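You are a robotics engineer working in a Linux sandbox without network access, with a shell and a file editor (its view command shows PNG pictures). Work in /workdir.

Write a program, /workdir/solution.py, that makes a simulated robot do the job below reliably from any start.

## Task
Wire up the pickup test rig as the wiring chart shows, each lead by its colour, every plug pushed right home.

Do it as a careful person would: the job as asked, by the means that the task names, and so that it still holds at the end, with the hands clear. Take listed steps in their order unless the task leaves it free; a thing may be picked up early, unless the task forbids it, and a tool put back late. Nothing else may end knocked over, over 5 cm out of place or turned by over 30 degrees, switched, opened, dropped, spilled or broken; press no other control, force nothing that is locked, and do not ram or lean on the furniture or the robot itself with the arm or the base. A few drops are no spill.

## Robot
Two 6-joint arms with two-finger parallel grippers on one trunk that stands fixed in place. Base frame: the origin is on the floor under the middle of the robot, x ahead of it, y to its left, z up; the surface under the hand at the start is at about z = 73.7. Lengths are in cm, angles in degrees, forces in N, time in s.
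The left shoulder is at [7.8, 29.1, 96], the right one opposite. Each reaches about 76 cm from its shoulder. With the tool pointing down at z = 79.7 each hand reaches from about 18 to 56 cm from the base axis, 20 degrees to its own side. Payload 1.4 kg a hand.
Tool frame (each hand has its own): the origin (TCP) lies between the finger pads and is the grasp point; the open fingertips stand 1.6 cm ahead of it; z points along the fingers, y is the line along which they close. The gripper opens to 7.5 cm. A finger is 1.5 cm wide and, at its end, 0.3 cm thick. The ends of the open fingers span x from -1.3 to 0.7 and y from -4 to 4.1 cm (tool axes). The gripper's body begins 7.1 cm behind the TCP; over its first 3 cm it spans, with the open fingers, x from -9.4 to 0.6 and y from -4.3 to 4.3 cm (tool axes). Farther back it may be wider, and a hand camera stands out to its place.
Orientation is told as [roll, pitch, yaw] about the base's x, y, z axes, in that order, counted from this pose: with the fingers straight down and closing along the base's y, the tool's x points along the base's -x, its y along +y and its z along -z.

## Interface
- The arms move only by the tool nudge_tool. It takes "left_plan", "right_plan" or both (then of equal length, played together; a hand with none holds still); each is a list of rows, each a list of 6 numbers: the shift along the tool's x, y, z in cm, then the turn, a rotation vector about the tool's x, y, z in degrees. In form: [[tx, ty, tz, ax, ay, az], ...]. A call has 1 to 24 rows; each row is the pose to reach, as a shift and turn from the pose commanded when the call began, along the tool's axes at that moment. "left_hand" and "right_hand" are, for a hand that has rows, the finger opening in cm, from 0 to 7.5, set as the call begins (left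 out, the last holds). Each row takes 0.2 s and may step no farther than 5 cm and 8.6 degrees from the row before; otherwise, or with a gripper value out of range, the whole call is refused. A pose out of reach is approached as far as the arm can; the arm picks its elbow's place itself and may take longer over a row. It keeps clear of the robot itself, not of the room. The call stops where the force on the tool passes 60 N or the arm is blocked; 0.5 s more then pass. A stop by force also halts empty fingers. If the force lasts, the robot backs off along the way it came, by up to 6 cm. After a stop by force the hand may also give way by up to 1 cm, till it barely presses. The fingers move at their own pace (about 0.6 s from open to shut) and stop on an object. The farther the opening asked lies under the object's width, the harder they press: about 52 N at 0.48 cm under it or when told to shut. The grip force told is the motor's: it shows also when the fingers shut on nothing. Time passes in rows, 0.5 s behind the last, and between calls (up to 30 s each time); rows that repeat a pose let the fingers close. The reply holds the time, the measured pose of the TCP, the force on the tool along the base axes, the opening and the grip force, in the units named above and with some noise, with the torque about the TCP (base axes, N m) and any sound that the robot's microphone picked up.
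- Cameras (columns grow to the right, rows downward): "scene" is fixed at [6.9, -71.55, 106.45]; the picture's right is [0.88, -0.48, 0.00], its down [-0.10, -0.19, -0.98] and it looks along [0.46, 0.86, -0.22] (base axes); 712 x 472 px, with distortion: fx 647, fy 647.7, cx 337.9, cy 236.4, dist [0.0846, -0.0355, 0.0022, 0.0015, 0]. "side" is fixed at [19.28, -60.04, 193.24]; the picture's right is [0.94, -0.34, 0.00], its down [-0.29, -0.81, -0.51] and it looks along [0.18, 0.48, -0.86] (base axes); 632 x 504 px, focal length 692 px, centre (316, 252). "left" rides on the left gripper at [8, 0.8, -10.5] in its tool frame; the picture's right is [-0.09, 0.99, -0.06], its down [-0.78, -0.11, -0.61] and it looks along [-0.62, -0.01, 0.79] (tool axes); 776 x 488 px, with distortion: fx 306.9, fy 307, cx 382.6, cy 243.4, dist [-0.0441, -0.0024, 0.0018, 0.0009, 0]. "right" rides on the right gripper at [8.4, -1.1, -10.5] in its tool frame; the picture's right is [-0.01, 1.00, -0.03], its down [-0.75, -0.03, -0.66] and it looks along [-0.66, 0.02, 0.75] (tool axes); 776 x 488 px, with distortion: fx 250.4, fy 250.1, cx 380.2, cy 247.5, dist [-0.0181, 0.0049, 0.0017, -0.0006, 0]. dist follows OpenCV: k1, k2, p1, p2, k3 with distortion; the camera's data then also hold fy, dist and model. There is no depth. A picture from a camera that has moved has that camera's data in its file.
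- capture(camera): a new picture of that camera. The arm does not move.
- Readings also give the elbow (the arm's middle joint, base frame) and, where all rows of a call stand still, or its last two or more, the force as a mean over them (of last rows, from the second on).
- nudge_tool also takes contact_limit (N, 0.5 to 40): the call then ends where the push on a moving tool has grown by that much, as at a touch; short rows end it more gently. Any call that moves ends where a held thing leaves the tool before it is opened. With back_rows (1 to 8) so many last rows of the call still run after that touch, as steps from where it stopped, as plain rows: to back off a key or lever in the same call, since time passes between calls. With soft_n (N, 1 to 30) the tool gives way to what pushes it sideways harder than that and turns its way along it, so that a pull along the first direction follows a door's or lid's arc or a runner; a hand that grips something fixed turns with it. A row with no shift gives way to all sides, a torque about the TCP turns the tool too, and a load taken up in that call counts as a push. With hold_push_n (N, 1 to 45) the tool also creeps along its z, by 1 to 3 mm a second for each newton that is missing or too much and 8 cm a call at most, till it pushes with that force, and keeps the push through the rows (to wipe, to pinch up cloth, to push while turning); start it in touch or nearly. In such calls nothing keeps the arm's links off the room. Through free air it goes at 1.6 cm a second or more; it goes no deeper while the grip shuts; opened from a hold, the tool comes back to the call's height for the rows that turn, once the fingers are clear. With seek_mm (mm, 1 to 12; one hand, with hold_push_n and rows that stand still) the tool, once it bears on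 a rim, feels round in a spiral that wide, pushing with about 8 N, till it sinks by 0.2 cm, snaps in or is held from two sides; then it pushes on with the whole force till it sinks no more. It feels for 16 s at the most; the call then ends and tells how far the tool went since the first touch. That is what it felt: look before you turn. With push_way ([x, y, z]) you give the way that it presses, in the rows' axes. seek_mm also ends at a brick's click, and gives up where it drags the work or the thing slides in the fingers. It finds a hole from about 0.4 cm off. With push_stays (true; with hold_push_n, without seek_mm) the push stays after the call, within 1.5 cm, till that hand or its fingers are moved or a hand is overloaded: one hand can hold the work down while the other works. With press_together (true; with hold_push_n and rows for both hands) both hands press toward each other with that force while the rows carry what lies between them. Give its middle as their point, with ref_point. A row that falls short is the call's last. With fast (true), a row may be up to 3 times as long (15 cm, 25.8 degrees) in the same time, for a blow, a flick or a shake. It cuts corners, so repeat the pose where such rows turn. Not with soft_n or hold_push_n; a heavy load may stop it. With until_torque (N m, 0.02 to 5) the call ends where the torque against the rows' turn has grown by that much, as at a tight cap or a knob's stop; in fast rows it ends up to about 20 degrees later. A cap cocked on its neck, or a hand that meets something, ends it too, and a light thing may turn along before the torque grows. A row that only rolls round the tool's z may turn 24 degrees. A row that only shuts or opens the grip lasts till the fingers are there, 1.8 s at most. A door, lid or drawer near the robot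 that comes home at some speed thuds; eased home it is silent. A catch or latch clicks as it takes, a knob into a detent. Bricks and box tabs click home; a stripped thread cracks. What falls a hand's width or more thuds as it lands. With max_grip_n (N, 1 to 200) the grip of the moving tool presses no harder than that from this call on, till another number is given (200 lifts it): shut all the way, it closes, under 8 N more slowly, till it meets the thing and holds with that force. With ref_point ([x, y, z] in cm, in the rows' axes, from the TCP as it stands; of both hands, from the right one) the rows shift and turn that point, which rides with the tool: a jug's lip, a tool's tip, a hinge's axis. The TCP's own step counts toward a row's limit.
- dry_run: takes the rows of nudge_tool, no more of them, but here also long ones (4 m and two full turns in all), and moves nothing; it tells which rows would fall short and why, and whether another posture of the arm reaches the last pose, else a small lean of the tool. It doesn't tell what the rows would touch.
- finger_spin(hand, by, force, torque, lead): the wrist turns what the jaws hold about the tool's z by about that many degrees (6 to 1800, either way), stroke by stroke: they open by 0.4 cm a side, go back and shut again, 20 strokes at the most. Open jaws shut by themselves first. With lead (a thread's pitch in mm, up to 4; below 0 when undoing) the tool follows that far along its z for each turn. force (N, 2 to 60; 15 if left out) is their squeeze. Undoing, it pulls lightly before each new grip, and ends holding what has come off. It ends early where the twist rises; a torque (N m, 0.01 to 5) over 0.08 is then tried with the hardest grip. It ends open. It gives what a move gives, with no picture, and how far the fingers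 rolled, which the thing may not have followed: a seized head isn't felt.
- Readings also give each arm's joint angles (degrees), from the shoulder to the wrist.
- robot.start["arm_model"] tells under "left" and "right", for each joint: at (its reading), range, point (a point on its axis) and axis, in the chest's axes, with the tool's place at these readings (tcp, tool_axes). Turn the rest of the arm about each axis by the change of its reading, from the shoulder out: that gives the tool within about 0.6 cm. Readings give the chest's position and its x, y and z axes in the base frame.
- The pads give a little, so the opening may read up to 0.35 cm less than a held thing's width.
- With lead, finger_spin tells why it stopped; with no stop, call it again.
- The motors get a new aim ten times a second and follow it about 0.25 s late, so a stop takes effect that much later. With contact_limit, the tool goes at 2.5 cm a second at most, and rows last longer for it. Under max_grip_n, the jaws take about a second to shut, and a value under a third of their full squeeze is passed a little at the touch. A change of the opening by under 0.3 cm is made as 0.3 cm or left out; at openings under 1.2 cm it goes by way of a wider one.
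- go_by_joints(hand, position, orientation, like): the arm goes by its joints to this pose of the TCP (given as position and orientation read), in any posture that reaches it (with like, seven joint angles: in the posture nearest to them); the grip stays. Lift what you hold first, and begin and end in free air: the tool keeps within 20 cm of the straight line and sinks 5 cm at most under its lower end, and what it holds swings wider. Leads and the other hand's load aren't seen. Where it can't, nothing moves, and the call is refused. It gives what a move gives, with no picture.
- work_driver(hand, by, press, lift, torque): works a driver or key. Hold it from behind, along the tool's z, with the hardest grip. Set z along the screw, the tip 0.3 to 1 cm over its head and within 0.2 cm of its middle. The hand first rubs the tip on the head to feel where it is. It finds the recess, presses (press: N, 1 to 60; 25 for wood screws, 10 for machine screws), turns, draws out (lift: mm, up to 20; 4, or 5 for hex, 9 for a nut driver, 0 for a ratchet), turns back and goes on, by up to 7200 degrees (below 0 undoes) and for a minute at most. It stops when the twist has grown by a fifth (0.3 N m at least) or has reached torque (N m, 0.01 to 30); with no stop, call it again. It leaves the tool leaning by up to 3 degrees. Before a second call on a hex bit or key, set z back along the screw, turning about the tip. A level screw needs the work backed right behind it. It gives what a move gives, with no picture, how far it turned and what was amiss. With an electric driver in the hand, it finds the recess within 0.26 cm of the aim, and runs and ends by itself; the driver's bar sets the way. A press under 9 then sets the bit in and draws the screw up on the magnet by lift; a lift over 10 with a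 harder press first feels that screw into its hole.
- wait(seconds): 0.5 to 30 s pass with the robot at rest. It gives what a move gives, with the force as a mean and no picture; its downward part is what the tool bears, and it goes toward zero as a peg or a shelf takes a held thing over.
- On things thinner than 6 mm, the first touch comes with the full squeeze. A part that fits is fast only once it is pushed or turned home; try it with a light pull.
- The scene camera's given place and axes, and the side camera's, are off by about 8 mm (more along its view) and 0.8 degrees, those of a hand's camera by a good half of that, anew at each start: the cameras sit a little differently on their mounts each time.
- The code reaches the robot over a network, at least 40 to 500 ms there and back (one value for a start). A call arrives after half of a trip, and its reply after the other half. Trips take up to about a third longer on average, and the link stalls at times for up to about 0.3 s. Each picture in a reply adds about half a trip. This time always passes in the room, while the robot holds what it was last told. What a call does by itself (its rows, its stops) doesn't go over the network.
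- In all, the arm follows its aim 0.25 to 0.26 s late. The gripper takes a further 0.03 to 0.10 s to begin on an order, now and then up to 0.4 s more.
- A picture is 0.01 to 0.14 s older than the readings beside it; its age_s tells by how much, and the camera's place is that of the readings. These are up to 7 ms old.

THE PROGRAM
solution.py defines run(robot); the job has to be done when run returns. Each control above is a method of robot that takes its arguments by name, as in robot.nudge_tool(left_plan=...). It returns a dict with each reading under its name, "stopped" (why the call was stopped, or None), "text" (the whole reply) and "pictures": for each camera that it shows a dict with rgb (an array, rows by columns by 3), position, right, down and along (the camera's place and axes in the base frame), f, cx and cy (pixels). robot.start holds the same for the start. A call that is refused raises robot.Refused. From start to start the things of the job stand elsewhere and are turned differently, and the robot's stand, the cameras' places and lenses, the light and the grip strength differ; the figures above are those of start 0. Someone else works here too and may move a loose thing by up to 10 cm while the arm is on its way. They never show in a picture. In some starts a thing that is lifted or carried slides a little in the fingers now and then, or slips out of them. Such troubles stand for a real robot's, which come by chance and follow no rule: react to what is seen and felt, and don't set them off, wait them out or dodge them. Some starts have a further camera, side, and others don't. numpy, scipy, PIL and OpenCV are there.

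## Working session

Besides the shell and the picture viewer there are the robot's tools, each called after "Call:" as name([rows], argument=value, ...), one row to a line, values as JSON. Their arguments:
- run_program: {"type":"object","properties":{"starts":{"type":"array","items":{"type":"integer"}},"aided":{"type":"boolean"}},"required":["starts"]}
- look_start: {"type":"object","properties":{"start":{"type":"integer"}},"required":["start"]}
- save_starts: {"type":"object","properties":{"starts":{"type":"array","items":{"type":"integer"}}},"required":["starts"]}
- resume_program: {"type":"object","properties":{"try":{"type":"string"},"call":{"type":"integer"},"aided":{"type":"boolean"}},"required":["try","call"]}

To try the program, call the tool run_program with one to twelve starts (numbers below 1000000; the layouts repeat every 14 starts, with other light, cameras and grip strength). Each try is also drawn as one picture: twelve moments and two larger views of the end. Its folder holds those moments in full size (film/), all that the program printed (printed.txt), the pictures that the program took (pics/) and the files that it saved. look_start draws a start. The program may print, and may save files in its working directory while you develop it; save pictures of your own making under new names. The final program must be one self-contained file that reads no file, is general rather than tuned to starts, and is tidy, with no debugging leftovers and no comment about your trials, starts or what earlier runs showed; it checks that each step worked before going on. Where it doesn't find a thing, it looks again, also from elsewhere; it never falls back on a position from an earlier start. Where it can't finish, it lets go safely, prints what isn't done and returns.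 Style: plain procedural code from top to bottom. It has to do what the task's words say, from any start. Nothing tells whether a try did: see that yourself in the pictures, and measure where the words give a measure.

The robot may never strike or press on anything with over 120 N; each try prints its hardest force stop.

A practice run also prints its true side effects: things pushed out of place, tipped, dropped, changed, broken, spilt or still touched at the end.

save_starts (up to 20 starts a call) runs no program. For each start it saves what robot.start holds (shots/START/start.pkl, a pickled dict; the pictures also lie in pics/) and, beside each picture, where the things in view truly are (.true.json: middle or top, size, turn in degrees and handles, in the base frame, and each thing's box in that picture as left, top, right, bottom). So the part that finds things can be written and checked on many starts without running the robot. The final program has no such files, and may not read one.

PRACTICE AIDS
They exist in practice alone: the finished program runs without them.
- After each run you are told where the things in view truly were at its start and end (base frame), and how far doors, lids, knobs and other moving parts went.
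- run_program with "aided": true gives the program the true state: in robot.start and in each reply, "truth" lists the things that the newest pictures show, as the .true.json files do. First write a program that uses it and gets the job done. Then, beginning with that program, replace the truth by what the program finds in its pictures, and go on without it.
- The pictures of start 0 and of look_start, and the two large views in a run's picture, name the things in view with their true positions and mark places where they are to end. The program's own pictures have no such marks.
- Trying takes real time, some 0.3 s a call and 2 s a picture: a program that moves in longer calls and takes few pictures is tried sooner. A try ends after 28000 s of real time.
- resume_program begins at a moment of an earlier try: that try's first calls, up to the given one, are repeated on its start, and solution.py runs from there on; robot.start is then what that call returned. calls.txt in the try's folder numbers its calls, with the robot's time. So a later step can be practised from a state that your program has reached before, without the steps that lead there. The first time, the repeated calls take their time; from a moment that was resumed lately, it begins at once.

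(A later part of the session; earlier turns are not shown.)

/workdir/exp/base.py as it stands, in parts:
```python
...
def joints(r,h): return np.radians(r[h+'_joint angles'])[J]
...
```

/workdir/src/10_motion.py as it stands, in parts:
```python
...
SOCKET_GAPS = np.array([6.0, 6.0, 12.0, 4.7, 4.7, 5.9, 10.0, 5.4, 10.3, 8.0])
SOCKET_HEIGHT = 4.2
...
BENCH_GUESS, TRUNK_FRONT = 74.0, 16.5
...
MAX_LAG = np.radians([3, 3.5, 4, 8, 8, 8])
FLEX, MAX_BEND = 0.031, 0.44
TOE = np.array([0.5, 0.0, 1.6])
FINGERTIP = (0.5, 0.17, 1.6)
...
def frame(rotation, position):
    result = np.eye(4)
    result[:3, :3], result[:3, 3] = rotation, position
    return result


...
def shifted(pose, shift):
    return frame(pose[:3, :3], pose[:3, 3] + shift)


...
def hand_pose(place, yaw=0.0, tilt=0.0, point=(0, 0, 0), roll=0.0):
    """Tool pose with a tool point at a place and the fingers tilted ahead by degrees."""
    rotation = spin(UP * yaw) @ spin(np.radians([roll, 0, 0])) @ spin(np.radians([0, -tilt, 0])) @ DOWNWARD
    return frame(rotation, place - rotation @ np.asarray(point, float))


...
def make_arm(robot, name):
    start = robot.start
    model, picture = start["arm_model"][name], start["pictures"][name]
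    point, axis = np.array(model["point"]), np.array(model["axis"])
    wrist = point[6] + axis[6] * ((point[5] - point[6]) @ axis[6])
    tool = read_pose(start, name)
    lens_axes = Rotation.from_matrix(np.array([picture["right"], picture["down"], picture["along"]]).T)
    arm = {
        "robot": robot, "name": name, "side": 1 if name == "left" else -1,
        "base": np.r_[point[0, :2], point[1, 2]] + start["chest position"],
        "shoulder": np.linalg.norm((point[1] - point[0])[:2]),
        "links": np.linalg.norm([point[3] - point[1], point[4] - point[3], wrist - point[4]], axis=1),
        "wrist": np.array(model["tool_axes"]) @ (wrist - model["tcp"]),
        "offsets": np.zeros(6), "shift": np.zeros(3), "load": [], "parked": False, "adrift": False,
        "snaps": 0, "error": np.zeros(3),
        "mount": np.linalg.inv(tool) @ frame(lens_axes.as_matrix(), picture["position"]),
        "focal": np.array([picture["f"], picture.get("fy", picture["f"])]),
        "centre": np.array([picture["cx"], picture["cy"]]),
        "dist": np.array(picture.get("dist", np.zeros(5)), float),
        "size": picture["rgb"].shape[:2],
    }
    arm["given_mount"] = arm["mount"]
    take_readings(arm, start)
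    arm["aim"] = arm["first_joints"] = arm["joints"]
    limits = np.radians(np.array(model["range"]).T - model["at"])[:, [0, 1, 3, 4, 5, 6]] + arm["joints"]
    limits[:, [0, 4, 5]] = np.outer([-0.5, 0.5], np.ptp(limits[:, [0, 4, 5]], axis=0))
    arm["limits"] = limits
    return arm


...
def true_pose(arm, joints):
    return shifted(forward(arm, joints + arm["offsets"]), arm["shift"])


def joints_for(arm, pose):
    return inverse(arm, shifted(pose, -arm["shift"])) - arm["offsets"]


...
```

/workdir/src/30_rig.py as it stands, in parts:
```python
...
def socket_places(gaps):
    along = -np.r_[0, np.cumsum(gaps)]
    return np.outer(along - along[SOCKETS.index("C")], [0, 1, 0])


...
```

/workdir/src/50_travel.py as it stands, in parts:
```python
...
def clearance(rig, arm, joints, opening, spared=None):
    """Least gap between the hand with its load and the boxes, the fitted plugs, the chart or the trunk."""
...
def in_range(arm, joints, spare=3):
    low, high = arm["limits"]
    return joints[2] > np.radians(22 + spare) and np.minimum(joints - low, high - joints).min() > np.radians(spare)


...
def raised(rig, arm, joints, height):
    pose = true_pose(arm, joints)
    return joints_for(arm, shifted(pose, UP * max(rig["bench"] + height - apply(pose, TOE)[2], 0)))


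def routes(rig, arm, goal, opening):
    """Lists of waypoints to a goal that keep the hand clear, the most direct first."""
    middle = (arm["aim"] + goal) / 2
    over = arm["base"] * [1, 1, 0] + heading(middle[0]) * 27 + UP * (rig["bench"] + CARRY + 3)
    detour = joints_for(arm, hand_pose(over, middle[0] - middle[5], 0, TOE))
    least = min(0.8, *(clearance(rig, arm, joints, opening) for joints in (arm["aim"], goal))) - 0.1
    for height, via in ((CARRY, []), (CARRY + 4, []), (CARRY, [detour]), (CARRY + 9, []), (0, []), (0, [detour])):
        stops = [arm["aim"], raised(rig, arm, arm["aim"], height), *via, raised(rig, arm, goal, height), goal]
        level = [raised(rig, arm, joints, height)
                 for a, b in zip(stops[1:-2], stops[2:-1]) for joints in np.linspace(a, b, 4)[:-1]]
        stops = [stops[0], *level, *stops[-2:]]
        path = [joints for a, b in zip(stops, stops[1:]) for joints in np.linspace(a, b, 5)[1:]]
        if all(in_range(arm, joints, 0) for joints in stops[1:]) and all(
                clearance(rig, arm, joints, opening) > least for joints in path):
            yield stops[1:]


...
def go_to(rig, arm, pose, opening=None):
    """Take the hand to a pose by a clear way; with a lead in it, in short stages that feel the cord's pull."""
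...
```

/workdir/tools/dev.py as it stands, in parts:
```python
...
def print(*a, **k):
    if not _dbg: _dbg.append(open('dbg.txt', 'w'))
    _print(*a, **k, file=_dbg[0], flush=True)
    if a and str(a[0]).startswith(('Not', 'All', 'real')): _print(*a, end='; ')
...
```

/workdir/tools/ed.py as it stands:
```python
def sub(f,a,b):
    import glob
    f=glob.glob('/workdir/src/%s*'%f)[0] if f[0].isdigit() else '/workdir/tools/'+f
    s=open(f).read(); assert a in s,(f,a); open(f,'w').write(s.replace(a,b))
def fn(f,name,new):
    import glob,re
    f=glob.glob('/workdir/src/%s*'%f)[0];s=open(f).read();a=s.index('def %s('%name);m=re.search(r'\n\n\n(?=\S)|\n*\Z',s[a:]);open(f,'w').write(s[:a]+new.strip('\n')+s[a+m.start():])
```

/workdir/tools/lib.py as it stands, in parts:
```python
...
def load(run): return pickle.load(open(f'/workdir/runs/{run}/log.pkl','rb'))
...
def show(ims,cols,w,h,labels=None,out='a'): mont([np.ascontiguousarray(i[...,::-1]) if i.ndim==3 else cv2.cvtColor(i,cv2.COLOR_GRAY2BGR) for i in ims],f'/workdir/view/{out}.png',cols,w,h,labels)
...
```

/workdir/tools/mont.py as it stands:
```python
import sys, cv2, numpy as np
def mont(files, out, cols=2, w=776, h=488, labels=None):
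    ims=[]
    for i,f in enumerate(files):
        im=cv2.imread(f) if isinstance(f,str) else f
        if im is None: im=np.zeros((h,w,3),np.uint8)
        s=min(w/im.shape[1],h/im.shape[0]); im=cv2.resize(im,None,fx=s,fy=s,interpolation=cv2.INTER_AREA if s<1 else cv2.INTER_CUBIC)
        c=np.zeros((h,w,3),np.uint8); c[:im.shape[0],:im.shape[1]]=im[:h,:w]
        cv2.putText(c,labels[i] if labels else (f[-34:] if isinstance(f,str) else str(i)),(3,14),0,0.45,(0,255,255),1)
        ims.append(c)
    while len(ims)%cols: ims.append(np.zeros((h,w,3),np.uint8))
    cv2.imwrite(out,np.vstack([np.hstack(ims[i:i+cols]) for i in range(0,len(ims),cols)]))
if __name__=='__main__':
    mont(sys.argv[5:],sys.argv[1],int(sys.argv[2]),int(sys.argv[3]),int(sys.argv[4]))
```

Call:
run_program(starts=[100,101,102,103,104,105,106,107,108,109,110,111])

```text
start 100: the program ran to its end; ended at 1430 s after 1068 calls; force stops 0; side effects: none; picture: runs/029_start100/film.png
truly, at the start (base frame, cm): red lead middle [39.2, 48.7, 75.4]; red jack plug middle [29.0, 43.9, 75.0], turned 97.0 degrees; red jack plug middle [30.2, 52.1, 75.0], turned 101.0 degrees; yellow lead middle [32.9, -3.3, 74.8]; yellow jack plug middle [20.7, 3.9, 75.0], turned 40.0 degrees; yellow jack plug middle [23.7, 6.5, 75.0], turned 45.0 degrees; green lead middle [27.9, -26.3, 74.9]; green jack plug middle [26.7, -12.6, 75.0], turned 43.0 degrees; green jack plug middle [26.2, -9.9, 75.0], turned -128.0 degrees; blue lead middle [30.9, 43.1, 75.0]; blue jack plug middle [18.3, 40.2, 75.2], turned 92.0 degrees; blue jack plug middle [21.2, 49.6, 75.2], turned 73.0 degrees; white lead middle [39.1, 23.9, 75.1]; white jack plug middle [28.0, 27.9, 75.2], turned 64.0 degrees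; white jack plug middle [31.4, 33.1, 75.2], turned 41.0 degrees; cream pickup box middle [23.4, 65.7, 76.1], turned -84.0 degrees
truly, at the end (base frame, cm): red lead middle [39.7, 29.6, 77.1]; red jack plug middle [46.6, 21.7, 78.7], turned -85.0 degrees; red jack plug middle [45.7, 33.6, 78.7], turned -84.0 degrees; yellow lead middle [35.8, 27.2, 75.8]; yellow jack plug middle [47.0, 17.0, 78.7], turned -85.0 degrees; yellow jack plug middle [45.2, 39.6, 78.7], turned -84.0 degrees; green lead middle [35.6, 23.2, 75.7]; green jack plug middle [47.3, 12.3, 78.7], turned -85.0 degrees; green jack plug middle [44.7, 45.6, 78.6], turned 90.0 degrees; blue lead middle [38.7, 2.4, 76.5]; blue jack plug middle [48.3, 6.5, 78.7], turned -83.0 degrees; blue jack plug middle [49.1, -3.5, 78.7], turned -82.0 degrees; white lead middle [42.8, -12.4, 76.7]; white jack plug middle [50.3, -19.2, 78.7], turned 97.0 degrees; white jack plug middle [49.5, -8.9, 78.7], turned -85.0 degrees; cream pickup box middle [23.4, 65.7, 76.1], turned -84.0 degrees
All ten plugs are home.

start 101: the program ran to its end; ended at 1649 s after 1015 calls; force stops 0; side effects: none; picture: runs/029_start101/film.png
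truly, at the start (base frame, cm): red lead middle [34.2, 52.1, 74.2]; red jack plug middle [36.8, 43.0, 73.8], turned 168.0 degrees; red jack plug middle [27.1, 42.9, 73.8], turned 137.0 degrees; yellow lead middle [25.7, -12.1, 73.7]; yellow jack plug middle [28.3, 2.5, 73.8], turned 139.0 degrees; yellow jack plug middle [21.7, -5.0, 73.8], turned -39.0 degrees; green lead middle [32.3, -26.7, 73.6]; green jack plug middle [34.1, -6.7, 73.8], turned -33.0 degrees; green jack plug middle [40.8, -14.1, 73.8], turned -37.0 degrees; blue lead middle [32.5, 30.4, 74.4]; blue jack plug middle [19.6, 28.7, 74.0], turned 117.0 degrees; blue jack plug middle [26.1, 34.8, 74.0], turned 87.0 degrees; white lead middle [35.5, 16.3, 74.0]; white jack plug middle [20.6, 13.0, 74.0], turned 105.0 degrees; white jack plug middle [30.1, 19.6, 74.0], turned 91.0 degrees; cream pickup box middle [28.3, 59.9, 75.0], turned -87.0 degrees
truly, at the end (base frame, cm): red lead middle [38.9, 19.6, 75.7]; red jack plug middle [47.8, 25.4, 77.5], turned 92.0 degrees; red jack plug middle [48.3, 13.5, 77.5], turned -86.0 degrees; yellow lead middle [35.9, 19.7, 74.5]; yellow jack plug middle [47.5, 31.4, 77.5], turned 92.0 degrees; yellow jack plug middle [48.5, 8.8, 77.5], turned -86.0 degrees; green lead middle [33.2, 16.7, 74.4]; green jack plug middle [47.2, 37.4, 77.5], turned -85.0 degrees; green jack plug middle [48.7, 4.1, 77.5], turned -87.0 degrees; blue lead middle [41.9, -5.9, 75.2]; blue jack plug middle [49.4, -1.8, 77.5], turned -87.0 degrees; blue jack plug middle [49.9, -11.8, 77.5], turned 92.0 degrees; white lead middle [45.0, -20.3, 75.3]; white jack plug middle [50.6, -27.5, 77.5], turned 92.0 degrees; white jack plug middle [50.1, -17.2, 77.5], turned -86.0 degrees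; cream pickup box middle [28.3, 59.9, 75.0], turned -87.0 degrees
All ten plugs are home.

start 102: the program ran to its end; ended at 1840 s after 1170 calls; force stops 0; side effects: none; picture: runs/029_start102/film.png
truly, at the start (base frame, cm): red lead middle [35.7, 37.8, 74.8]; red jack plug middle [26.1, 37.3, 74.5], turned 74.0 degrees; red jack plug middle [26.3, 40.4, 74.5], turned 108.0 degrees; yellow lead middle [28.6, -29.6, 74.3]; yellow jack plug middle [22.2, -19.5, 74.5], turned -94.0 degrees; yellow jack plug middle [27.7, -15.4, 74.5], turned 23.0 degrees; green lead middle [28.9, -17.6, 74.3]; green jack plug middle [23.2, -2.5, 74.5], turned 18.0 degrees; green jack plug middle [29.4, 2.6, 74.5], turned 19.0 degrees; blue lead middle [34.6, 28.3, 74.4]; blue jack plug middle [24.7, 29.0, 74.6], turned 35.0 degrees; blue jack plug middle [24.0, 34.7, 74.6], turned 83.0 degrees; white lead middle [36.3, 23.9, 74.5]; white jack plug middle [27.5, 16.3, 74.6], turned 123.0 degrees; white jack plug middle [25.3, 19.6, 74.6], turned 123.0 degrees
truly, at the end (base frame, cm): red lead middle [38.2, 14.3, 75.8]; red jack plug middle [45.1, 7.6, 78.1], turned -96.0 degrees; red jack plug middle [46.3, 19.6, 78.1], turned -95.0 degrees; yellow lead middle [41.7, 11.2, 76.1]; yellow jack plug middle [46.9, 25.5, 78.1], turned 82.0 degrees; yellow jack plug middle [44.7, 2.9, 78.1], turned -96.0 degrees; green lead middle [40.1, 9.4, 76.4]; green jack plug middle [47.4, 31.5, 78.1], turned -126.0 degrees; green jack plug middle [44.2, -1.7, 78.1], turned 84.0 degrees; blue lead middle [36.9, -14.8, 76.5]; blue jack plug middle [43.2, -17.6, 78.1], turned -95.0 degrees; blue jack plug middle [44.2, -7.7, 78.1], turned -93.0 degrees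; white lead middle [36.4, -24.3, 76.3]; white jack plug middle [42.7, -23.0, 78.1], turned -95.0 degrees; white jack plug middle [41.7, -33.2, 78.1], turned -95.0 degrees; cream pickup box middle [30.6, 55.6, 75.7], turned -112.0 degrees
All ten plugs are home.

start 103: the program ran to its end; ended at 3861 s after 2828 calls; force stops 0; side effects: none; picture: runs/029_start103/film.png
truly, at the start (base frame, cm): red lead middle [36.9, 32.7, 75.4]; red jack plug middle [25.9, 34.2, 75.5], turned 79.0 degrees; red jack plug middle [29.1, 35.6, 75.4], turned 86.0 degrees; yellow lead middle [33.9, -34.7, 75.2]; yellow jack plug middle [40.3, -22.2, 75.4], turned -39.0 degrees; yellow jack plug middle [43.4, -24.7, 75.4], turned -36.0 degrees; green lead middle [29.0, -20.9, 75.1]; green jack plug middle [29.3, -2.9, 75.4], turned -2.0 degrees; green jack plug middle [36.5, -5.9, 75.4], turned -73.0 degrees; blue lead middle [37.2, 22.5, 75.5]; blue jack plug middle [24.4, 21.8, 75.6], turned 91.0 degrees; blue jack plug middle [27.6, 27.2, 75.6], turned 74.0 degrees; white lead middle [42.2, 5.5, 75.4]; white jack plug middle [29.8, 6.0, 75.6], turned 69.0 degrees; white jack plug middle [34.3, 15.7, 75.6], turned 51.0 degrees
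truly, at the end (base frame, cm): red lead middle [44.3, 8.4, 76.6]; red jack plug middle [51.5, 1.9, 79.1], turned -95.0 degrees; red jack plug middle [52.5, 13.8, 79.1], turned -95.0 degrees; yellow lead middle [45.1, -5.4, 78.3]; yellow jack plug middle [51.0, -2.9, 79.1], turned -93.0 degrees; yellow jack plug middle [42.2, 13.5, 75.7], turned 83.0 degrees; green lead middle [43.0, 6.9, 77.5]; green jack plug middle [50.5, -7.5, 79.1], turned -110.0 degrees; green jack plug middle [53.6, 25.8, 79.1], turned -94.0 degrees; blue lead middle [43.1, -16.2, 76.7]; blue jack plug middle [49.6, -23.4, 79.1], turned 86.0 degrees; blue jack plug middle [50.6, -13.4, 79.1], turned -94.0 degrees; white lead middle [45.0, -26.4, 79.4]; white jack plug middle [48.3, -39.0, 79.1], turned 84.0 degrees; white jack plug middle [49.2, -28.7, 79.1], turned -96.0 degrees; cream pickup box middle [37.0, 50.7, 76.7], turned -125.0 degrees
Not done: yellow plug in MIDDLE

start 104: the program ran to its end; ended at 2817 s after 1921 calls; force stops 0; side effects: none; picture: runs/029_start104/film.png
truly, at the start (base frame, cm): red lead middle [26.6, 44.9, 75.4]; red jack plug middle [16.1, 46.6, 75.6], turned 74.0 degrees; red jack plug middle [18.5, 48.9, 75.5], turned 84.0 degrees; yellow lead middle [31.3, -15.3, 75.4]; yellow jack plug middle [33.1, -0.9, 75.5], turned -11.0 degrees; yellow jack plug middle [34.0, -2.7, 75.5], turned -2.0 degrees; green lead middle [24.3, -7.7, 75.2]; green jack plug middle [16.5, 6.1, 75.5], turned 2.0 degrees; green jack plug middle [20.4, 12.0, 75.5], turned 40.0 degrees; blue lead middle [32.8, 34.8, 75.8]; blue jack plug middle [19.5, 36.3, 75.7], turned 77.0 degrees; blue jack plug middle [25.1, 39.4, 75.7], turned 61.0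 degrees; white lead middle [33.0, 26.0, 75.8]; white jack plug middle [22.6, 23.2, 75.7], turned 61.0 degrees; white jack plug middle [21.4, 32.6, 75.7], turned 74.0 degrees
truly, at the end (base frame, cm): red lead middle [36.9, 22.8, 77.3]; red jack plug middle [44.2, 16.9, 79.2], turned -91.0 degrees; red jack plug middle [44.4, 28.9, 79.2], turned -91.0 degrees; yellow lead middle [33.2, 17.2, 76.1]; yellow jack plug middle [44.5, 34.9, 79.2], turned -90.0 degrees; yellow jack plug middle [42.3, 1.1, 75.5], turned -106.0 degrees; green lead middle [31.1, 18.3, 76.2]; green jack plug middle [44.5, 40.9, 79.1], turned -83.0 degrees; green jack plug middle [44.0, 7.5, 79.2], turned -90.0 degrees; blue lead middle [35.5, -2.4, 77.2]; blue jack plug middle [44.4, 1.6, 79.2], turned -90.0 degrees; blue jack plug middle [44.3, -8.4, 79.2], turned -91.0 degrees; white lead middle [36.3, -14.3, 78.0]; white jack plug middle [44.0, -24.1, 79.2], turned -91.0 degrees; white jack plug middle [44.2, -13.8, 79.2], turned -91.0 degrees; cream pickup box middle [26.9, 63.7, 76.7], turned -97.0 degrees
Not done: yellow plug in B

start 105: the program ran to its end; ended at 1709 s after 1064 calls; force stops 0; side effects: none; picture: runs/029_start105/film.png
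truly, at the start (base frame, cm): red lead middle [30.6, 39.2, 74.0]; red jack plug middle [20.3, 43.6, 73.8], turned 60.0 degrees; red jack plug middle [24.2, 43.4, 73.8], turned 87.0 degrees; yellow lead middle [26.0, -12.1, 73.8]; yellow jack plug middle [28.2, 1.8, 73.8], turned -17.0 degrees; yellow jack plug middle [32.1, 0.5, 73.8], turned -17.0 degrees; green lead middle [23.1, -23.6, 73.5]; green jack plug middle [24.9, -5.5, 73.8], turned -10.0 degrees; green jack plug middle [28.9, -6.2, 73.8], turned -10.0 degrees; blue lead middle [36.8, 30.6, 74.2]; blue jack plug middle [26.4, 26.6, 74.0], turned 96.0 degrees; blue jack plug middle [26.3, 34.2, 74.0], turned 41.0 degrees; white lead middle [38.5, 19.4, 74.3]; white jack plug middle [26.8, 12.5, 74.0], turned 107.0 degrees; white jack plug middle [30.0, 21.9, 74.0], turned -42.0 degrees; cream pickup box middle [29.9, 57.3, 75.1], turned -143.0 degrees
truly, at the end (base frame, cm): red lead middle [40.4, 16.4, 75.4]; red jack plug middle [48.1, 22.8, 77.4], turned 86.0 degrees; red jack plug middle [47.7, 10.8, 77.5], turned -89.0 degrees; yellow lead middle [43.7, 24.0, 75.9]; yellow jack plug middle [47.5, 6.1, 77.5], turned -93.0 degrees; yellow jack plug middle [48.4, 28.8, 77.5], turned 86.0 degrees; green lead middle [36.6, 18.7, 74.8]; green jack plug middle [47.3, 1.4, 77.5], turned -91.0 degrees; green jack plug middle [48.6, 34.8, 77.4], turned 75.0 degrees; blue lead middle [39.9, -7.4, 75.2]; blue jack plug middle [47.2, -14.5, 77.5], turned 88.0 degrees; blue jack plug middle [47.6, -4.5, 77.5], turned 87.0 degrees; white lead middle [37.7, -21.8, 75.8]; white jack plug middle [47.0, -19.9, 77.5], turned -91.0 degrees; white jack plug middle [46.6, -30.2, 77.5], turned -85.0 degrees;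 cream pickup box middle [29.9, 57.3, 75.1], turned -143.0 degrees
All ten plugs are home.

start 106: the program ran to its end; ended at 4 s after 2 calls; force stops 0; side effects: none; picture: runs/029_start106/film.png
truly, at the start (base frame, cm): red lead middle [36.6, 53.8, 75.4]; red jack plug middle [27.9, 50.3, 75.3], turned 96.0 degrees; red jack plug middle [26.3, 52.7, 75.3], turned 99.0 degrees; yellow lead middle [39.6, -4.0, 75.0]; yellow jack plug middle [29.6, 6.2, 75.3], turned 30.0 degrees; yellow jack plug middle [33.1, 8.1, 75.3], turned 34.0 degrees; green lead middle [27.2, -4.5, 75.0]; green jack plug middle [19.6, 12.0, 75.3], turned -137.0 degrees; green jack plug middle [19.0, 6.5, 75.3], turned -30.0 degrees; blue lead middle [35.4, 39.6, 76.2]; blue jack plug middle [31.9, 42.2, 75.5], turned -77.0 degrees; blue jack plug middle [24.2, 45.9, 75.4], turned -157.0 degrees; white lead middle [34.9, 25.7, 75.5]; white jack plug middle [23.7, 23.2, 75.4], turned 87.0 degrees; white jack plug middle [23.4, 31.5, 75.4], turned 77.0 degrees
truly, at the end (base frame, cm): red lead middle [36.6, 53.8, 75.4]; red jack plug middle [27.9, 50.3, 75.3], turned 96.0 degrees; red jack plug middle [26.3, 52.7, 75.3], turned 99.0 degrees; yellow lead middle [39.6, -4.0, 75.0]; yellow jack plug middle [29.6, 6.2, 75.3], turned 30.0 degrees; yellow jack plug middle [33.1, 8.1, 75.3], turned 34.0 degrees; green lead middle [27.2, -4.5, 75.0]; green jack plug middle [19.6, 12.0, 75.3], turned -137.0 degrees; green jack plug middle [19.0, 6.5, 75.3], turned -30.0 degrees; blue lead middle [35.4, 39.6, 76.2]; blue jack plug middle [31.9, 42.2, 75.5], turned -77.0 degrees; blue jack plug middle [24.2, 45.9, 75.4], turned -157.0 degrees; white lead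 middle [34.9, 25.7, 75.5]; white jack plug middle [23.7, 23.2, 75.4], turned 87.0 degrees; white jack plug middle [23.4, 31.5, 75.4], turned 77.0 degrees
Not done: white plug in tuner OUT, white plug in INPUT, blue plug in selector OUT, blue plug in IN, red plug in NECK, red plug in A, yellow plug in MIDDLE, yellow plug in B, green plug in BRIDGE, green plug in C

start 107: the program ran to its end; ended at 1957 s after 1447 calls; force stops 0; side effects: none; picture: runs/029_start107/film.png
truly, at the start (base frame, cm): red lead middle [29.1, 52.5, 74.3]; red jack plug middle [27.5, 44.5, 73.9], turned 145.0 degrees; red jack plug middle [19.9, 45.0, 73.9], turned 155.0 degrees; yellow lead middle [41.1, -16.2, 73.6]; yellow jack plug middle [30.7, -6.7, 73.9], turned 38.0 degrees; yellow jack plug middle [33.9, -4.3, 73.9], turned 38.0 degrees; green lead middle [22.4, -9.5, 73.8]; green jack plug middle [25.9, 9.1, 73.9], turned -179.0 degrees; green jack plug middle [24.8, 4.9, 73.9], turned -64.0 degrees; blue lead middle [32.2, 31.5, 74.1]; blue jack plug middle [20.6, 30.9, 74.0], turned 87.0 degrees; blue jack plug middle [22.5, 39.0, 74.0], turned 50.0 degrees; white lead middle [38.8, 29.4, 74.0]; white jack plug middle [27.0, 25.7, 74.0], turned 98.0 degrees; white jack plug middle [27.7, 31.9, 74.0], turned 93.0 degrees; cream pickup box middle [26.9, 64.8, 75.0], turned -37.0 degrees
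truly, at the end (base frame, cm): red lead middle [39.8, 21.7, 75.4]; red jack plug middle [47.0, 16.7, 77.5], turned -90.0 degrees; red jack plug middle [47.0, 28.7, 77.5], turned -89.0 degrees; yellow lead middle [40.8, 21.5, 76.1]; yellow jack plug middle [47.0, 12.0, 77.5], turned -89.0 degrees; yellow jack plug middle [47.0, 34.6, 77.5], turned 92.0 degrees; green lead middle [34.0, 22.7, 74.6]; green jack plug middle [46.9, 7.3, 77.5], turned 45.0 degrees; green jack plug middle [47.0, 40.6, 77.5], turned -88.0 degrees; blue lead middle [40.6, -0.2, 75.6]; blue jack plug middle [47.5, -8.6, 77.5], turned -90.0 degrees; blue jack plug middle [47.5, 1.4, 77.5], turned -88.0 degrees; white lead middle [44.6, -17.5, 75.4]; white jack plug middle [47.5, -24.3, 77.5], turned -90.0 degrees; white jack plug middle [47.5, -14.0, 77.5], turned -89.0 degrees; cream pickup box middle [26.9, 64.8, 75.0], turned -37.0 degrees
All ten plugs are home.

start 108: the program ran to its end; ended at 1470 s after 1096 calls; force stops 0; side effects: none; picture: runs/029_start108/film.png
truly, at the start (base frame, cm): red lead middle [40.5, 18.2, 73.8]; red jack plug middle [30.6, 16.1, 73.9], turned 91.0 degrees; red jack plug middle [30.6, 20.1, 73.9], turned 92.0 degrees; yellow lead middle [29.5, -26.8, 73.7]; yellow jack plug middle [32.8, -13.2, 73.9], turned -22.0 degrees; yellow jack plug middle [36.5, -14.7, 73.9], turned -22.0 degrees; green lead middle [26.4, -48.6, 73.4]; green jack plug middle [27.8, -31.1, 74.0], turned -106.0 degrees; green jack plug middle [31.8, -31.0, 73.9], turned 173.0 degrees; blue lead middle [47.9, 25.4, 74.0]; blue jack plug middle [46.1, 25.3, 74.1], turned 19.0 degrees; blue jack plug middle [34.7, 33.6, 74.1], turned 41.0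 degrees; white lead middle [50.7, 7.3, 74.7]; white jack plug middle [39.5, 13.4, 74.1], turned -124.0 degrees; white jack plug middle [41.9, 10.1, 74.1], turned 76.0 degrees; cream pickup box middle [38.1, 48.4, 75.2], turned -64.0 degrees
truly, at the end (base frame, cm): red lead middle [49.8, 6.8, 76.9]; red jack plug middle [54.3, 11.5, 77.6], turned -92.0 degrees; red jack plug middle [53.4, -0.4, 77.6], turned -93.0 degrees; yellow lead middle [42.4, 3.8, 74.7]; yellow jack plug middle [54.8, 17.5, 77.6], turned -94.0 degrees; yellow jack plug middle [53.1, -5.1, 77.6], turned -94.0 degrees; green lead middle [39.1, 4.7, 74.5]; green jack plug middle [55.3, 23.5, 77.6], turned -93.0 degrees; green jack plug middle [52.7, -9.8, 77.6], turned -92.0 degrees; blue lead middle [44.9, -18.0, 75.3]; blue jack plug middle [52.0, -25.7, 77.6], turned -94.0 degrees; blue jack plug middle [52.8, -15.7, 77.6], turned 86.0 degrees; white lead middle [43.0, -32.9, 75.2]; white jack plug middle [50.8, -41.4, 77.6], turned -94.0 degrees; white jack plug middle [51.5, -31.1, 77.6], turned 85.0 degrees; teal pickup box middle [50.6, 47.6, 75.2], turned -142.0 degrees
All ten plugs are home.

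start 109: the program ran to its end; ended at 1593 s after 966 calls; force stops 0; side effects: none; picture: runs/029_start109/film.png
truly, at the start (base frame, cm): red lead middle [39.6, 52.7, 75.7]; red jack plug middle [33.7, 44.3, 75.6], turned 133.0 degrees; red jack plug middle [31.4, 47.8, 75.5], turned 123.0 degrees; yellow lead middle [29.4, -14.4, 75.5]; yellow jack plug middle [31.9, -2.3, 75.5], turned -8.0 degrees; yellow jack plug middle [34.2, -0.3, 75.5], turned -18.0 degrees; green lead middle [28.0, -23.5, 75.2]; green jack plug middle [22.0, -6.0, 75.5], turned 32.0 degrees; green jack plug middle [28.4, -6.4, 75.5], turned -3.0 degrees; blue lead middle [34.2, 39.1, 75.5]; blue jack plug middle [26.3, 34.4, 75.7], turned 101.0 degrees; blue jack plug middle [20.7, 36.6, 75.7], turned 107.0 degrees; white lead middle [39.0, 23.6, 75.6]; white jack plug middle [28.7, 17.1, 75.7], turned 85.0 degrees; white jack plug middle [28.2, 22.8, 75.7], turned 115.0 degrees; cream pickup box middle [28.3, 64.5, 76.7], turned -49.0 degrees
truly, at the end (base frame, cm): red lead middle [40.7, 22.4, 76.9]; red jack plug middle [48.0, 28.6, 79.2], turned -86.0 degrees; red jack plug middle [48.3, 16.6, 79.2], turned -86.0 degrees; yellow lead middle [40.6, 17.3, 77.3]; yellow jack plug middle [48.4, 12.0, 79.2], turned -88.0 degrees; yellow jack plug middle [47.8, 34.6, 79.2], turned -87.0 degrees; green lead middle [37.2, 18.4, 76.5]; green jack plug middle [48.5, 7.3, 79.2], turned -88.0 degrees; green jack plug middle [47.7, 40.6, 79.2], turned -86.0 degrees; blue lead middle [41.3, 1.1, 78.3]; blue jack plug middle [49.3, -8.6, 79.2], turned 92.0 degrees; blue jack plug middle [49.2, 1.4, 79.2], turned 98.0 degrees; white lead middle [42.7, -17.2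, 77.1]; white jack plug middle [49.6, -14.0, 79.2], turned -85.0 degrees; white jack plug middle [49.8, -24.3, 79.2], turned 88.0 degrees; cream pickup box middle [28.3, 64.5, 76.7], turned -49.0 degrees
All ten plugs are home.

start 110: the program ran to its end; ended at 1558 s after 970 calls; force stops 0; side effects: none; picture: runs/029_start110/film.png
truly, at the start (base frame, cm): red lead middle [33.9, 45.1, 75.3]; red jack plug middle [24.6, 43.9, 75.2], turned 81.0 degrees; red jack plug middle [23.7, 46.1, 75.2], turned 94.0 degrees; yellow lead middle [38.6, -16.0, 75.1]; yellow jack plug middle [36.5, -6.8, 75.2], turned 0.0 degrees; yellow jack plug middle [35.4, 0.1, 75.2], turned -19.0 degrees; green lead middle [29.1, -13.8, 75.1]; green jack plug middle [24.9, -3.1, 75.2], turned 71.0 degrees; green jack plug middle [27.9, 4.4, 75.2], turned -26.0 degrees; blue lead middle [31.7, 37.3, 75.5]; blue jack plug middle [19.3, 34.2, 75.3], turned 124.0 degrees; blue jack plug middle [25.7, 38.2, 75.3], turned 162.0 degrees; white lead middle [36.1, 24.2, 75.1]; white jack plug middle [24.6, 24.9, 75.3], turned 83.0 degrees; white jack plug middle [25.8, 30.5, 75.3], turned 59.0 degrees; cream pickup box middle [26.3, 61.3, 76.3], turned -78.0 degrees
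truly, at the end (base frame, cm): red lead middle [40.8, 22.1, 77.0]; red jack plug middle [49.6, 17.1, 78.8], turned -84.0 degrees; red jack plug middle [48.2, 29.0, 78.8], turned -84.0 degrees; yellow lead middle [37.1, 21.3, 76.2]; yellow jack plug middle [47.7, 35.0, 78.8], turned -84.0 degrees; yellow jack plug middle [50.1, 12.4, 78.8], turned -83.0 degrees; green lead middle [34.2, 20.2, 75.8]; green jack plug middle [46.9, 40.9, 78.8], turned -75.0 degrees; green jack plug middle [50.6, 7.8, 78.8], turned -83.0 degrees; blue lead middle [42.1, -1.6, 76.5]; blue jack plug middle [51.7, 1.9, 78.8], turned -83.0 degrees; blue jack plug middle [52.8, -8.0, 78.8], turned 95.0 degrees; white lead middle [46.8, -15.9, 76.6]; white jack plug middle [54.4, -23.6, 78.8], turned 96.0 degrees; white jack plug middle [53.4, -13.4, 78.8], turned -84.0 degrees; cream pickup box middle [26.3, 61.3, 76.3], turned -78.0 degrees
All ten plugs are home.

start 111: the program ran to its end; ended at 1165 s after 866 calls; force stops 0; side effects: none; picture: runs/029_start111/film.png
truly, at the start (base frame, cm): red lead middle [40.4, 52.7, 74.0]; red jack plug middle [34.5, 51.3, 73.8], turned 134.0 degrees; red jack plug middle [29.3, 51.1, 73.8], turned 74.0 degrees; yellow lead middle [25.2, -18.8, 73.6]; yellow jack plug middle [20.4, -8.4, 73.8], turned 17.0 degrees; yellow jack plug middle [34.3, -4.1, 73.8], turned -36.0 degrees; green lead middle [28.5, -16.0, 73.6]; green jack plug middle [23.0, 1.4, 73.8], turned 13.0 degrees; green jack plug middle [26.9, 2.2, 73.8], turned 13.0 degrees; blue lead middle [32.5, 44.0, 73.7]; blue jack plug middle [21.1, 42.0, 74.0], turned 94.0 degrees; blue jack plug middle [20.8, 46.0, 74.0], turned 93.0 degrees; white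 lead middle [39.4, 35.7, 74.0]; white jack plug middle [27.9, 29.6, 74.0], turned 104.0 degrees; white jack plug middle [28.4, 38.3, 74.0], turned 98.0 degrees
truly, at the end (base frame, cm): red lead middle [40.0, 30.2, 75.5]; red jack plug middle [45.1, 35.1, 77.5], turned -86.0 degrees; red jack plug middle [45.8, 23.1, 77.5], turned 93.0 degrees; yellow lead middle [38.7, 25.7, 76.0]; yellow jack plug middle [46.0, 18.5, 77.5], turned -86.0 degrees; yellow jack plug middle [44.8, 41.1, 77.5], turned -86.0 degrees; green lead middle [36.5, 28.9, 74.8]; green jack plug middle [46.3, 13.7, 77.5], turned -87.0 degrees; green jack plug middle [44.4, 47.1, 77.4], turned -22.0 degrees; blue lead middle [38.0, 3.0, 76.2]; blue jack plug middle [47.7, -2.1, 77.5], turned 93.0 degrees; blue jack plug middle [47.1, 7.9, 77.5], turned -87.0 degrees; white lead middle [45.4, -15.8, 75.6]; white jack plug middle [48.6, -17.8, 77.4], turned -86.0 degrees; white jack plug middle [48.0, -7.5, 77.5], turned -86.0 degrees; teal pickup box middle [36.9, 69.7, 75.1], turned -135.0 degrees
All ten plugs are home.
```

```bash
cd /workdir && cp solution.py /workdir/exp/final_029.py; ls runs/029_start106 runs/029_start106/pics; cut -c1-300 runs/029_start106/calls.txt; ls runs/029_start103/pics | wc -l; ls runs/029_start103/pics | sed -n '20,26p'; sed -n '200,204p' runs/029_start103/calls.txt | cut -c1-300
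```

```text
runs/029_start106:
calls.txt
film
film.png
pics
printed.txt
solution.py

runs/029_start106/pics:
000_left.json
000_left.png
000_right.json
000_right.png
000_scene.json
000_scene.png
000_side.json
000_side.png
1 0.1 s dry_run
2 4.1 s nudge_tool
744
024_left.png
028_left.json
028_left.png
032_left.json
032_left.png
035_left.json
035_left.png
200 259.8 s nudge_tool
201 260.9 s nudge_tool
202 261.9 s nudge_tool
203 264.2 s nudge_tool
204 265.8 s nudge_tool
```

Call:
save_starts(starts=[106])

```text
shots/106: start.pkl, pics/000_scene.true.json, pics/000_right.true.json, pics/000_left.true.json, pics/000_side.true.json
```

View /workdir/runs/029_start103/film.png

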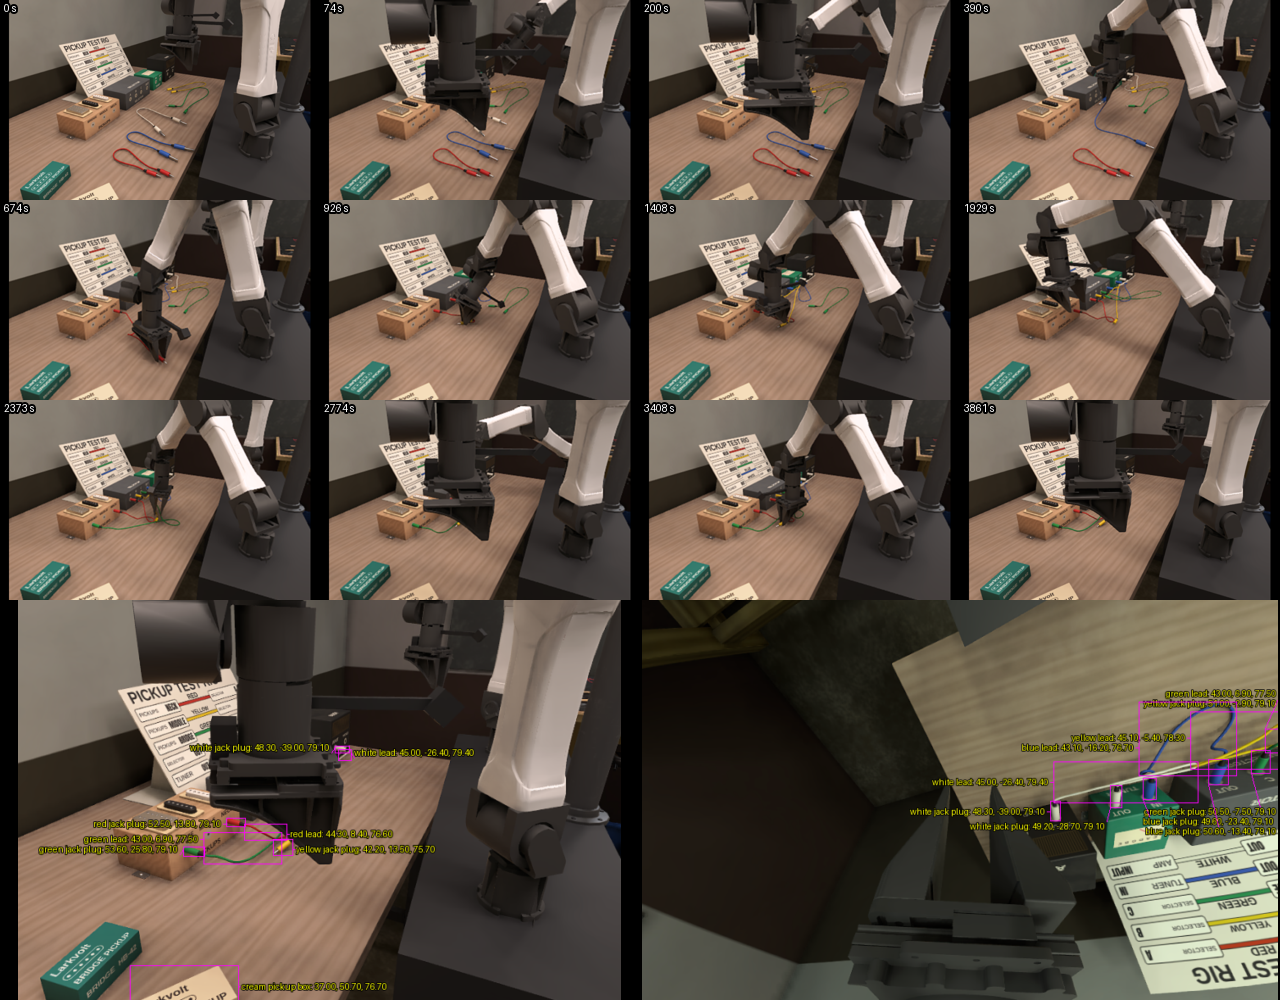

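```bash
cd /workdir && cat > /tmp/t.py <<'E'
exec(open('/workdir/tools/lib.py').read())
class F: pass
for d in sorted(glob.glob('/workdir/shots/*'),key=lambda d:int(d.split('/')[-1])):
    f=F();f.start=pickle.load(open(d+'/start.pkl','rb'));o=[]
    guess = np.array([50, 0, BENCH_GUESS + SOCKET_HEIGHT])
    rig = {"pose": frame(np.eye(3), guess), "yaw": 0.0, "bench": BENCH_GUESS,"sockets": socket_places(SOCKET_GAPS),"plugged":{}}
    for n in ('left','right'):
        a=make_arm(f,n);rest = hand_pose(np.array([24, 46 * a["side"], rig["bench"] + 24]), 0.5 * a["side"])
        k=len(list(routes(rig,a,joints_for(a,rest),7.5)))
        o.append('%s c%.1f r%d'%(np.round(f.start[n+'_position']).astype(int),clearance(rig,a,a['joints'],7.5),k))
        if not k: print(f.start[n+'_orientation'],f.start[n+'_joint angles'],np.degrees(a['joints']),np.degrees(a['limits']),f.start['arm_model'][n],a['links'],a['wrist'],a['shoulder'],a['base'])
    print(d.split('/')[-1],*o,end=' | ')
print(np.degrees(a['limits']),f.start['arm_model'][n],a['links'],a['wrist'],a['shoulder'],a['base'])
E
OMP_NUM_THREADS=1 python3 /tmp/t.py
```

```text
0 [28 17 99] c9.5 r6 [26 -8 99] c14.7 r6 | 1 [ 32  23 100] c8.6 r6 [ 27  -6 100] c15.7 r6 | 2 [30 26 99] c7.3 r6 [27 -4 99] c15.8 r6 | 3 [35 25 98] c11.4 r6 [27 -4 98] c14.9 r6 | 4 [33 22 99] c10.8 r6 [26 -7 99] c15.1 r6 | 5 [ 26   7 100] c15.3 r6 [ 30 -15 100] c11.6 r6 | 6 [ 29  27 100] c8.2 r6 [ 27  -2 100] c16.4 r6 | 7 [ 28  19 101] c9.2 r6 [ 26  -6 101] c16.4 r6 | 8 [ 29  27 100] c8.0 r6 [ 40 -30  88] c8.2 r6 | 9 [33 40 98] c12.3 r6 [27  0 98] c15.2 r6 | 10 [29 43 98] c10.3 r6 [ 30 -16  98] c11.2 r6 | 11 [ 30  25 100] c8.4 r6 [ 27  -3 100] c16.3 r6 | 12 [ 31  25 103] c11.1 r6 [ 27  -4 100] c16.0 r6 | 13 [30 25 98] c6.7 r6 [27  1 98] c15.2 r6 | 14 [30 14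 99] c12.9 r6 [26 -8 99] c14.3 r6 | 15 [ 32  22 100] c10.6 r6 [ 26  -7 100] c15.6 r6 | 16 [31 33 99] c7.9 r6 [27 -4 99] c15.8 r6 | 17 [34 32 98] c10.7 r6 [27 -5 98] c14.9 r6 | 18 [33 22 99] c10.3 r6 [26 -8 99] c14.8 r6 | 19 [ 31  13 100] c14.7 r6 [ 28 -18 100] c8.4 r6 | [0.4, 0.9, 0.0] [9.3, 5.2, 0.0, 87.4, 88.3, 90.3, 9.2] [ -9.22   5.25  73.55 102.15  -0.25  -9.22] [[-160.5   -87.94  -11.9   -74.14  -88.   -118.  ]
 [ 160.5   118.06  161.1   101.86   88.    118.  ]] {'at': [9.28, 5.19, 0.0, 87.45, 88.29, 90.29, 9.24], 'range': [[-148.0, 173.0], [-88.0, 118.0], [0.0, 0.0], [2.0, 175.0], [-88.0, 88.0], [2.0, 178.0], [-118.0, 118.0]], 'point': [[6.0, 30.0, -4.09], [7.97, 29.67, 0.0], [7.97, 29.67, 0.0], [10.33, 29.29, 26.29], [34.76, 25.3, 31.16], [38.54, 24.68, 23.69], [34.59, 25.35, 20.23]], 'axis': [[0.0, 0.0, -1.0], [0.1613, 0.9869, 0.0], [0.0, 0.0, 0.0], [0.1613, 0.9869, 0.0], [0.1613, 0.9869, 0.0], [0.9868, -0.1613, -0.0162], [0.0152, -0.0075, 0.9999]], 'slides': [False, False, False, False, False, False, False], 'tcp': [29.99, 25.45, 7.2], 'tool_axes': [[-0.9999, 0.0008, 0.0152], [0.0009, 1.0, 0.0075], [-0.0152, 0.0075, -0.9999]]} [26.4  25.23  7.41] [ -4.4    0.   -16.62] 1.9974483722990184 [ 6.   30.   95.98]
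106 [ 30  25 103] c11.3 r0 [ 27  -1 100] c16.2 r6 | 1001 [35 27 98] c11.2 r6 [26 -8 98] c14.3 r6 | 20002 [ 29  43 100] c9.8 r6 [ 31 -24  98] c7.7 r6 | 55555 [ 28  28 102] c9.6 r6 [27 -3 98] c15.0 r6 | 88883 [ 30  30 100] c7.8 r6 [ 27  -2 100] c16.3 r6 | 123456 [29 17 99] c10.2 r6 [ 31 -13  99] c14.3 r6 | 234567 [ 29  26 103] c11.0 r6 [ 27  -2 100] c16.4 r6 | 300003 [ 28  28 100] c8.3 r6 [ 27  -2 100] c16.3 r6 | 345678 [30 15 99] c12.5 r6 [ 25 -10 101] c13.7 r6 | 404040 [29 16 99] c11.0 r6 [27 -5 99] c15.1 r6 | 666661 [32 35 98] c9.7 r6 [ 27   0 100] c16.6 r6 | 777772 [27 29 99] c7.5 r6 [27 -4 99] c15.9 r6 | 999999 [ 31  24 102] c10.9 r6 [ 31 -11  98] c15.2 r6 | [[-160.5   -88.11  -11.57  -74.35  -88.   -118.  ]
 [ 160.5   117.89  161.43  101.65   88.    118.  ]] {'at': [32.7, 18.45, 0.0, 82.57, 79.08, 89.39, 32.25], 'range': [[-148.0, 173.0], [-88.0, 118.0], [0.0, 0.0], [2.0, 175.0], [-88.0, 88.0], [2.0, 178.0], [-118.0, 118.0]], 'point': [[6.0, -30.0, -4.09], [7.68, -28.92, 0.0], [7.68, -28.92, 0.0], [14.71, -24.4, 25.04], [35.91, -10.79, 26.25], [39.23, -8.67, 18.84], [35.88, -10.77, 15.32]], 'axis': [[0.0, 0.0, 1.0], [-0.5403, 0.8415, 0.0], [0.0, 0.0, 0.0], [-0.5403, 0.8415, 0.0], [-0.5403, 0.8415, 0.0], [-0.8415, -0.5403, 0.0017], [-0.0072, 0.008, -0.9999]], 'slides': [False, False, False, False, False, False, False], 'tcp': [31.38, -10.7, 2.25], 'tool_axes': [[-0.9999, -0.0079, 0.0071], [-0.0078, 0.9999, 0.008], [-0.0072, 0.008, -0.9999]]} [26.4  25.22  7.4 ] [ -4.41  -0.   -16.63] 1.9971980372511875 [  6.03 -30.01  96.01]
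```

View /workdir/runs/029_start104/film.png

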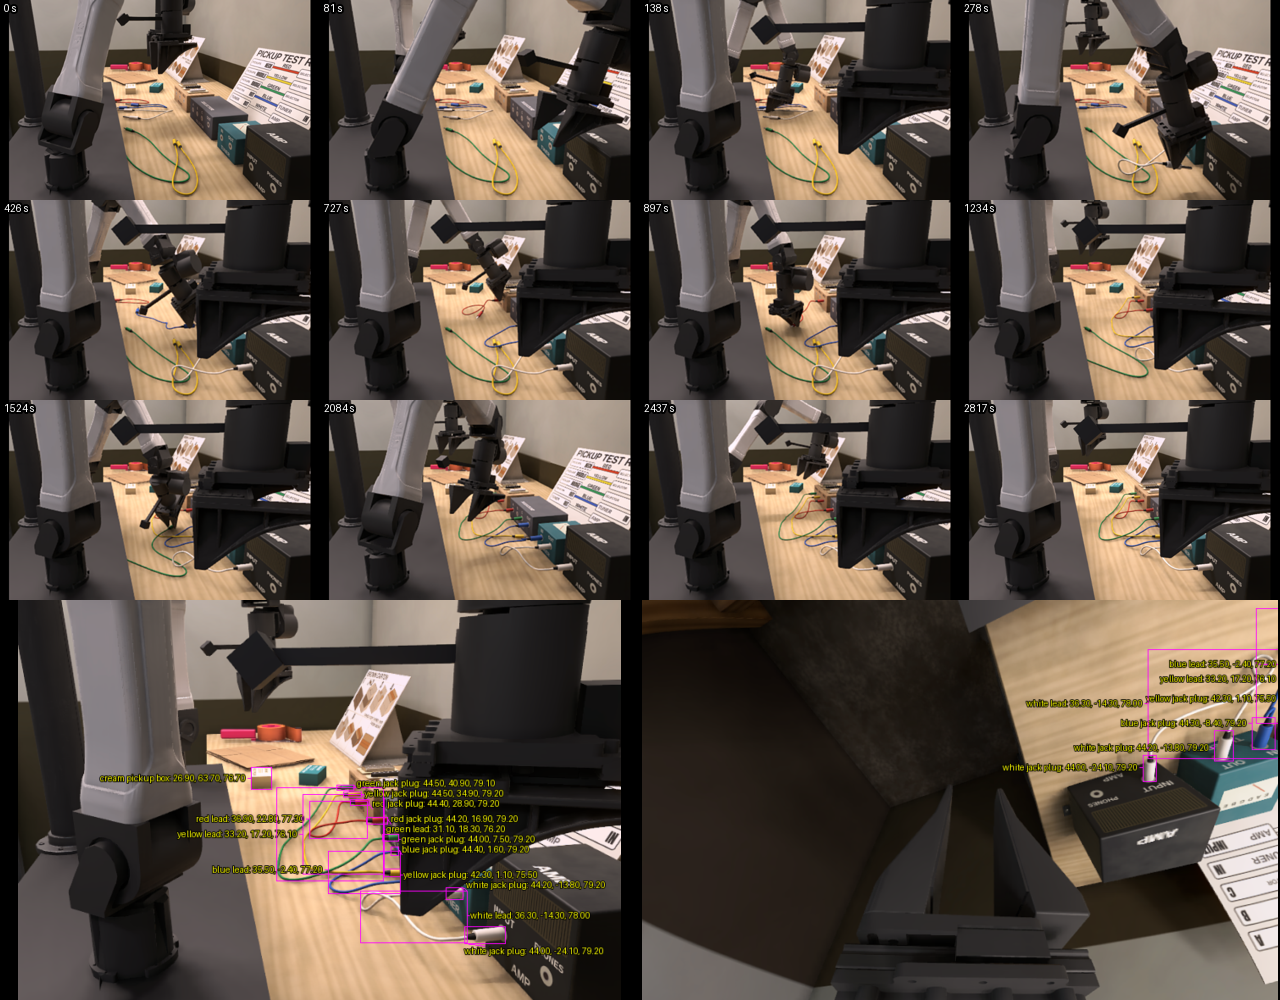

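```bash
cd /workdir && cat > /tmp/e.py <<'E'
exec(open('/workdir/tools/ed.py').read())
sub('10','''    arm["limits"] = limits
''','''    limits[0, 2] = MIN_ELBOW
    arm["limits"] = limits
''')
sub('10','FLEX, MAX_BEND = 0.031, 0.44\n','MIN_ELBOW = np.radians(22)\nFLEX, MAX_BEND = 0.031, 0.44\n')
sub('50','''    return joints[2] > np.radians(22 + spare) and np.minimum(joints - low, high - joints).min() > np.radians(spare)
''','''    return np.minimum(joints - low, high - joints).min() > np.radians(spare)


def into_range(arm, joints, spare):
    low, high = arm["limits"]
    return np.clip(joints, low + np.radians(spare), high - np.radians(spare))
''')
sub('50','''    middle = (arm["aim"] + goal) / 2
''','''    start = into_range(arm, arm["aim"], 0.5)
    middle = (start + goal) / 2
''')
sub('50','for joints in (arm["aim"], goal))) - 0.1','for joints in (start, goal))) - 0.1')
sub('50','stops = [arm["aim"], raised(rig, arm, arm["aim"], height),','stops = [start, raised(rig, arm, start, height),')
sub('60','''    low, high = arm["limits"]
    go_to(rig, arm, true_pose(arm, np.clip(joints_for(arm, shifted(pose, shift)), low + 0.1, high - 0.1)))
''','''    go_to(rig, arm, true_pose(arm, into_range(arm, joints_for(arm, shifted(pose, shift)), 6)))
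''')
E
python3 /tmp/e.py; cat > tools/fpics.py <<'E'
exec(open('/workdir/tools/lib.py').read())
run,a,b=sys.argv[1],int(sys.argv[2]),int(sys.argv[3]);k=int(sys.argv[4]) if len(sys.argv)>4 else 1
F=sorted([(int(os.path.basename(f).split('_')[0]),f) for f in glob.glob(f'/workdir/runs/{run}/pics/*.png')]);F=[f for f in F if a<=f[0]<=b][::k][:20]
show([cv2.imread(f)[::-1,::-1,::-1] for n,f in F],4,440,277,[os.path.basename(f) for n,f in F])
E
python3 tools/fpics.py 029_start103 520 760 3
```

```text
(no output)
```

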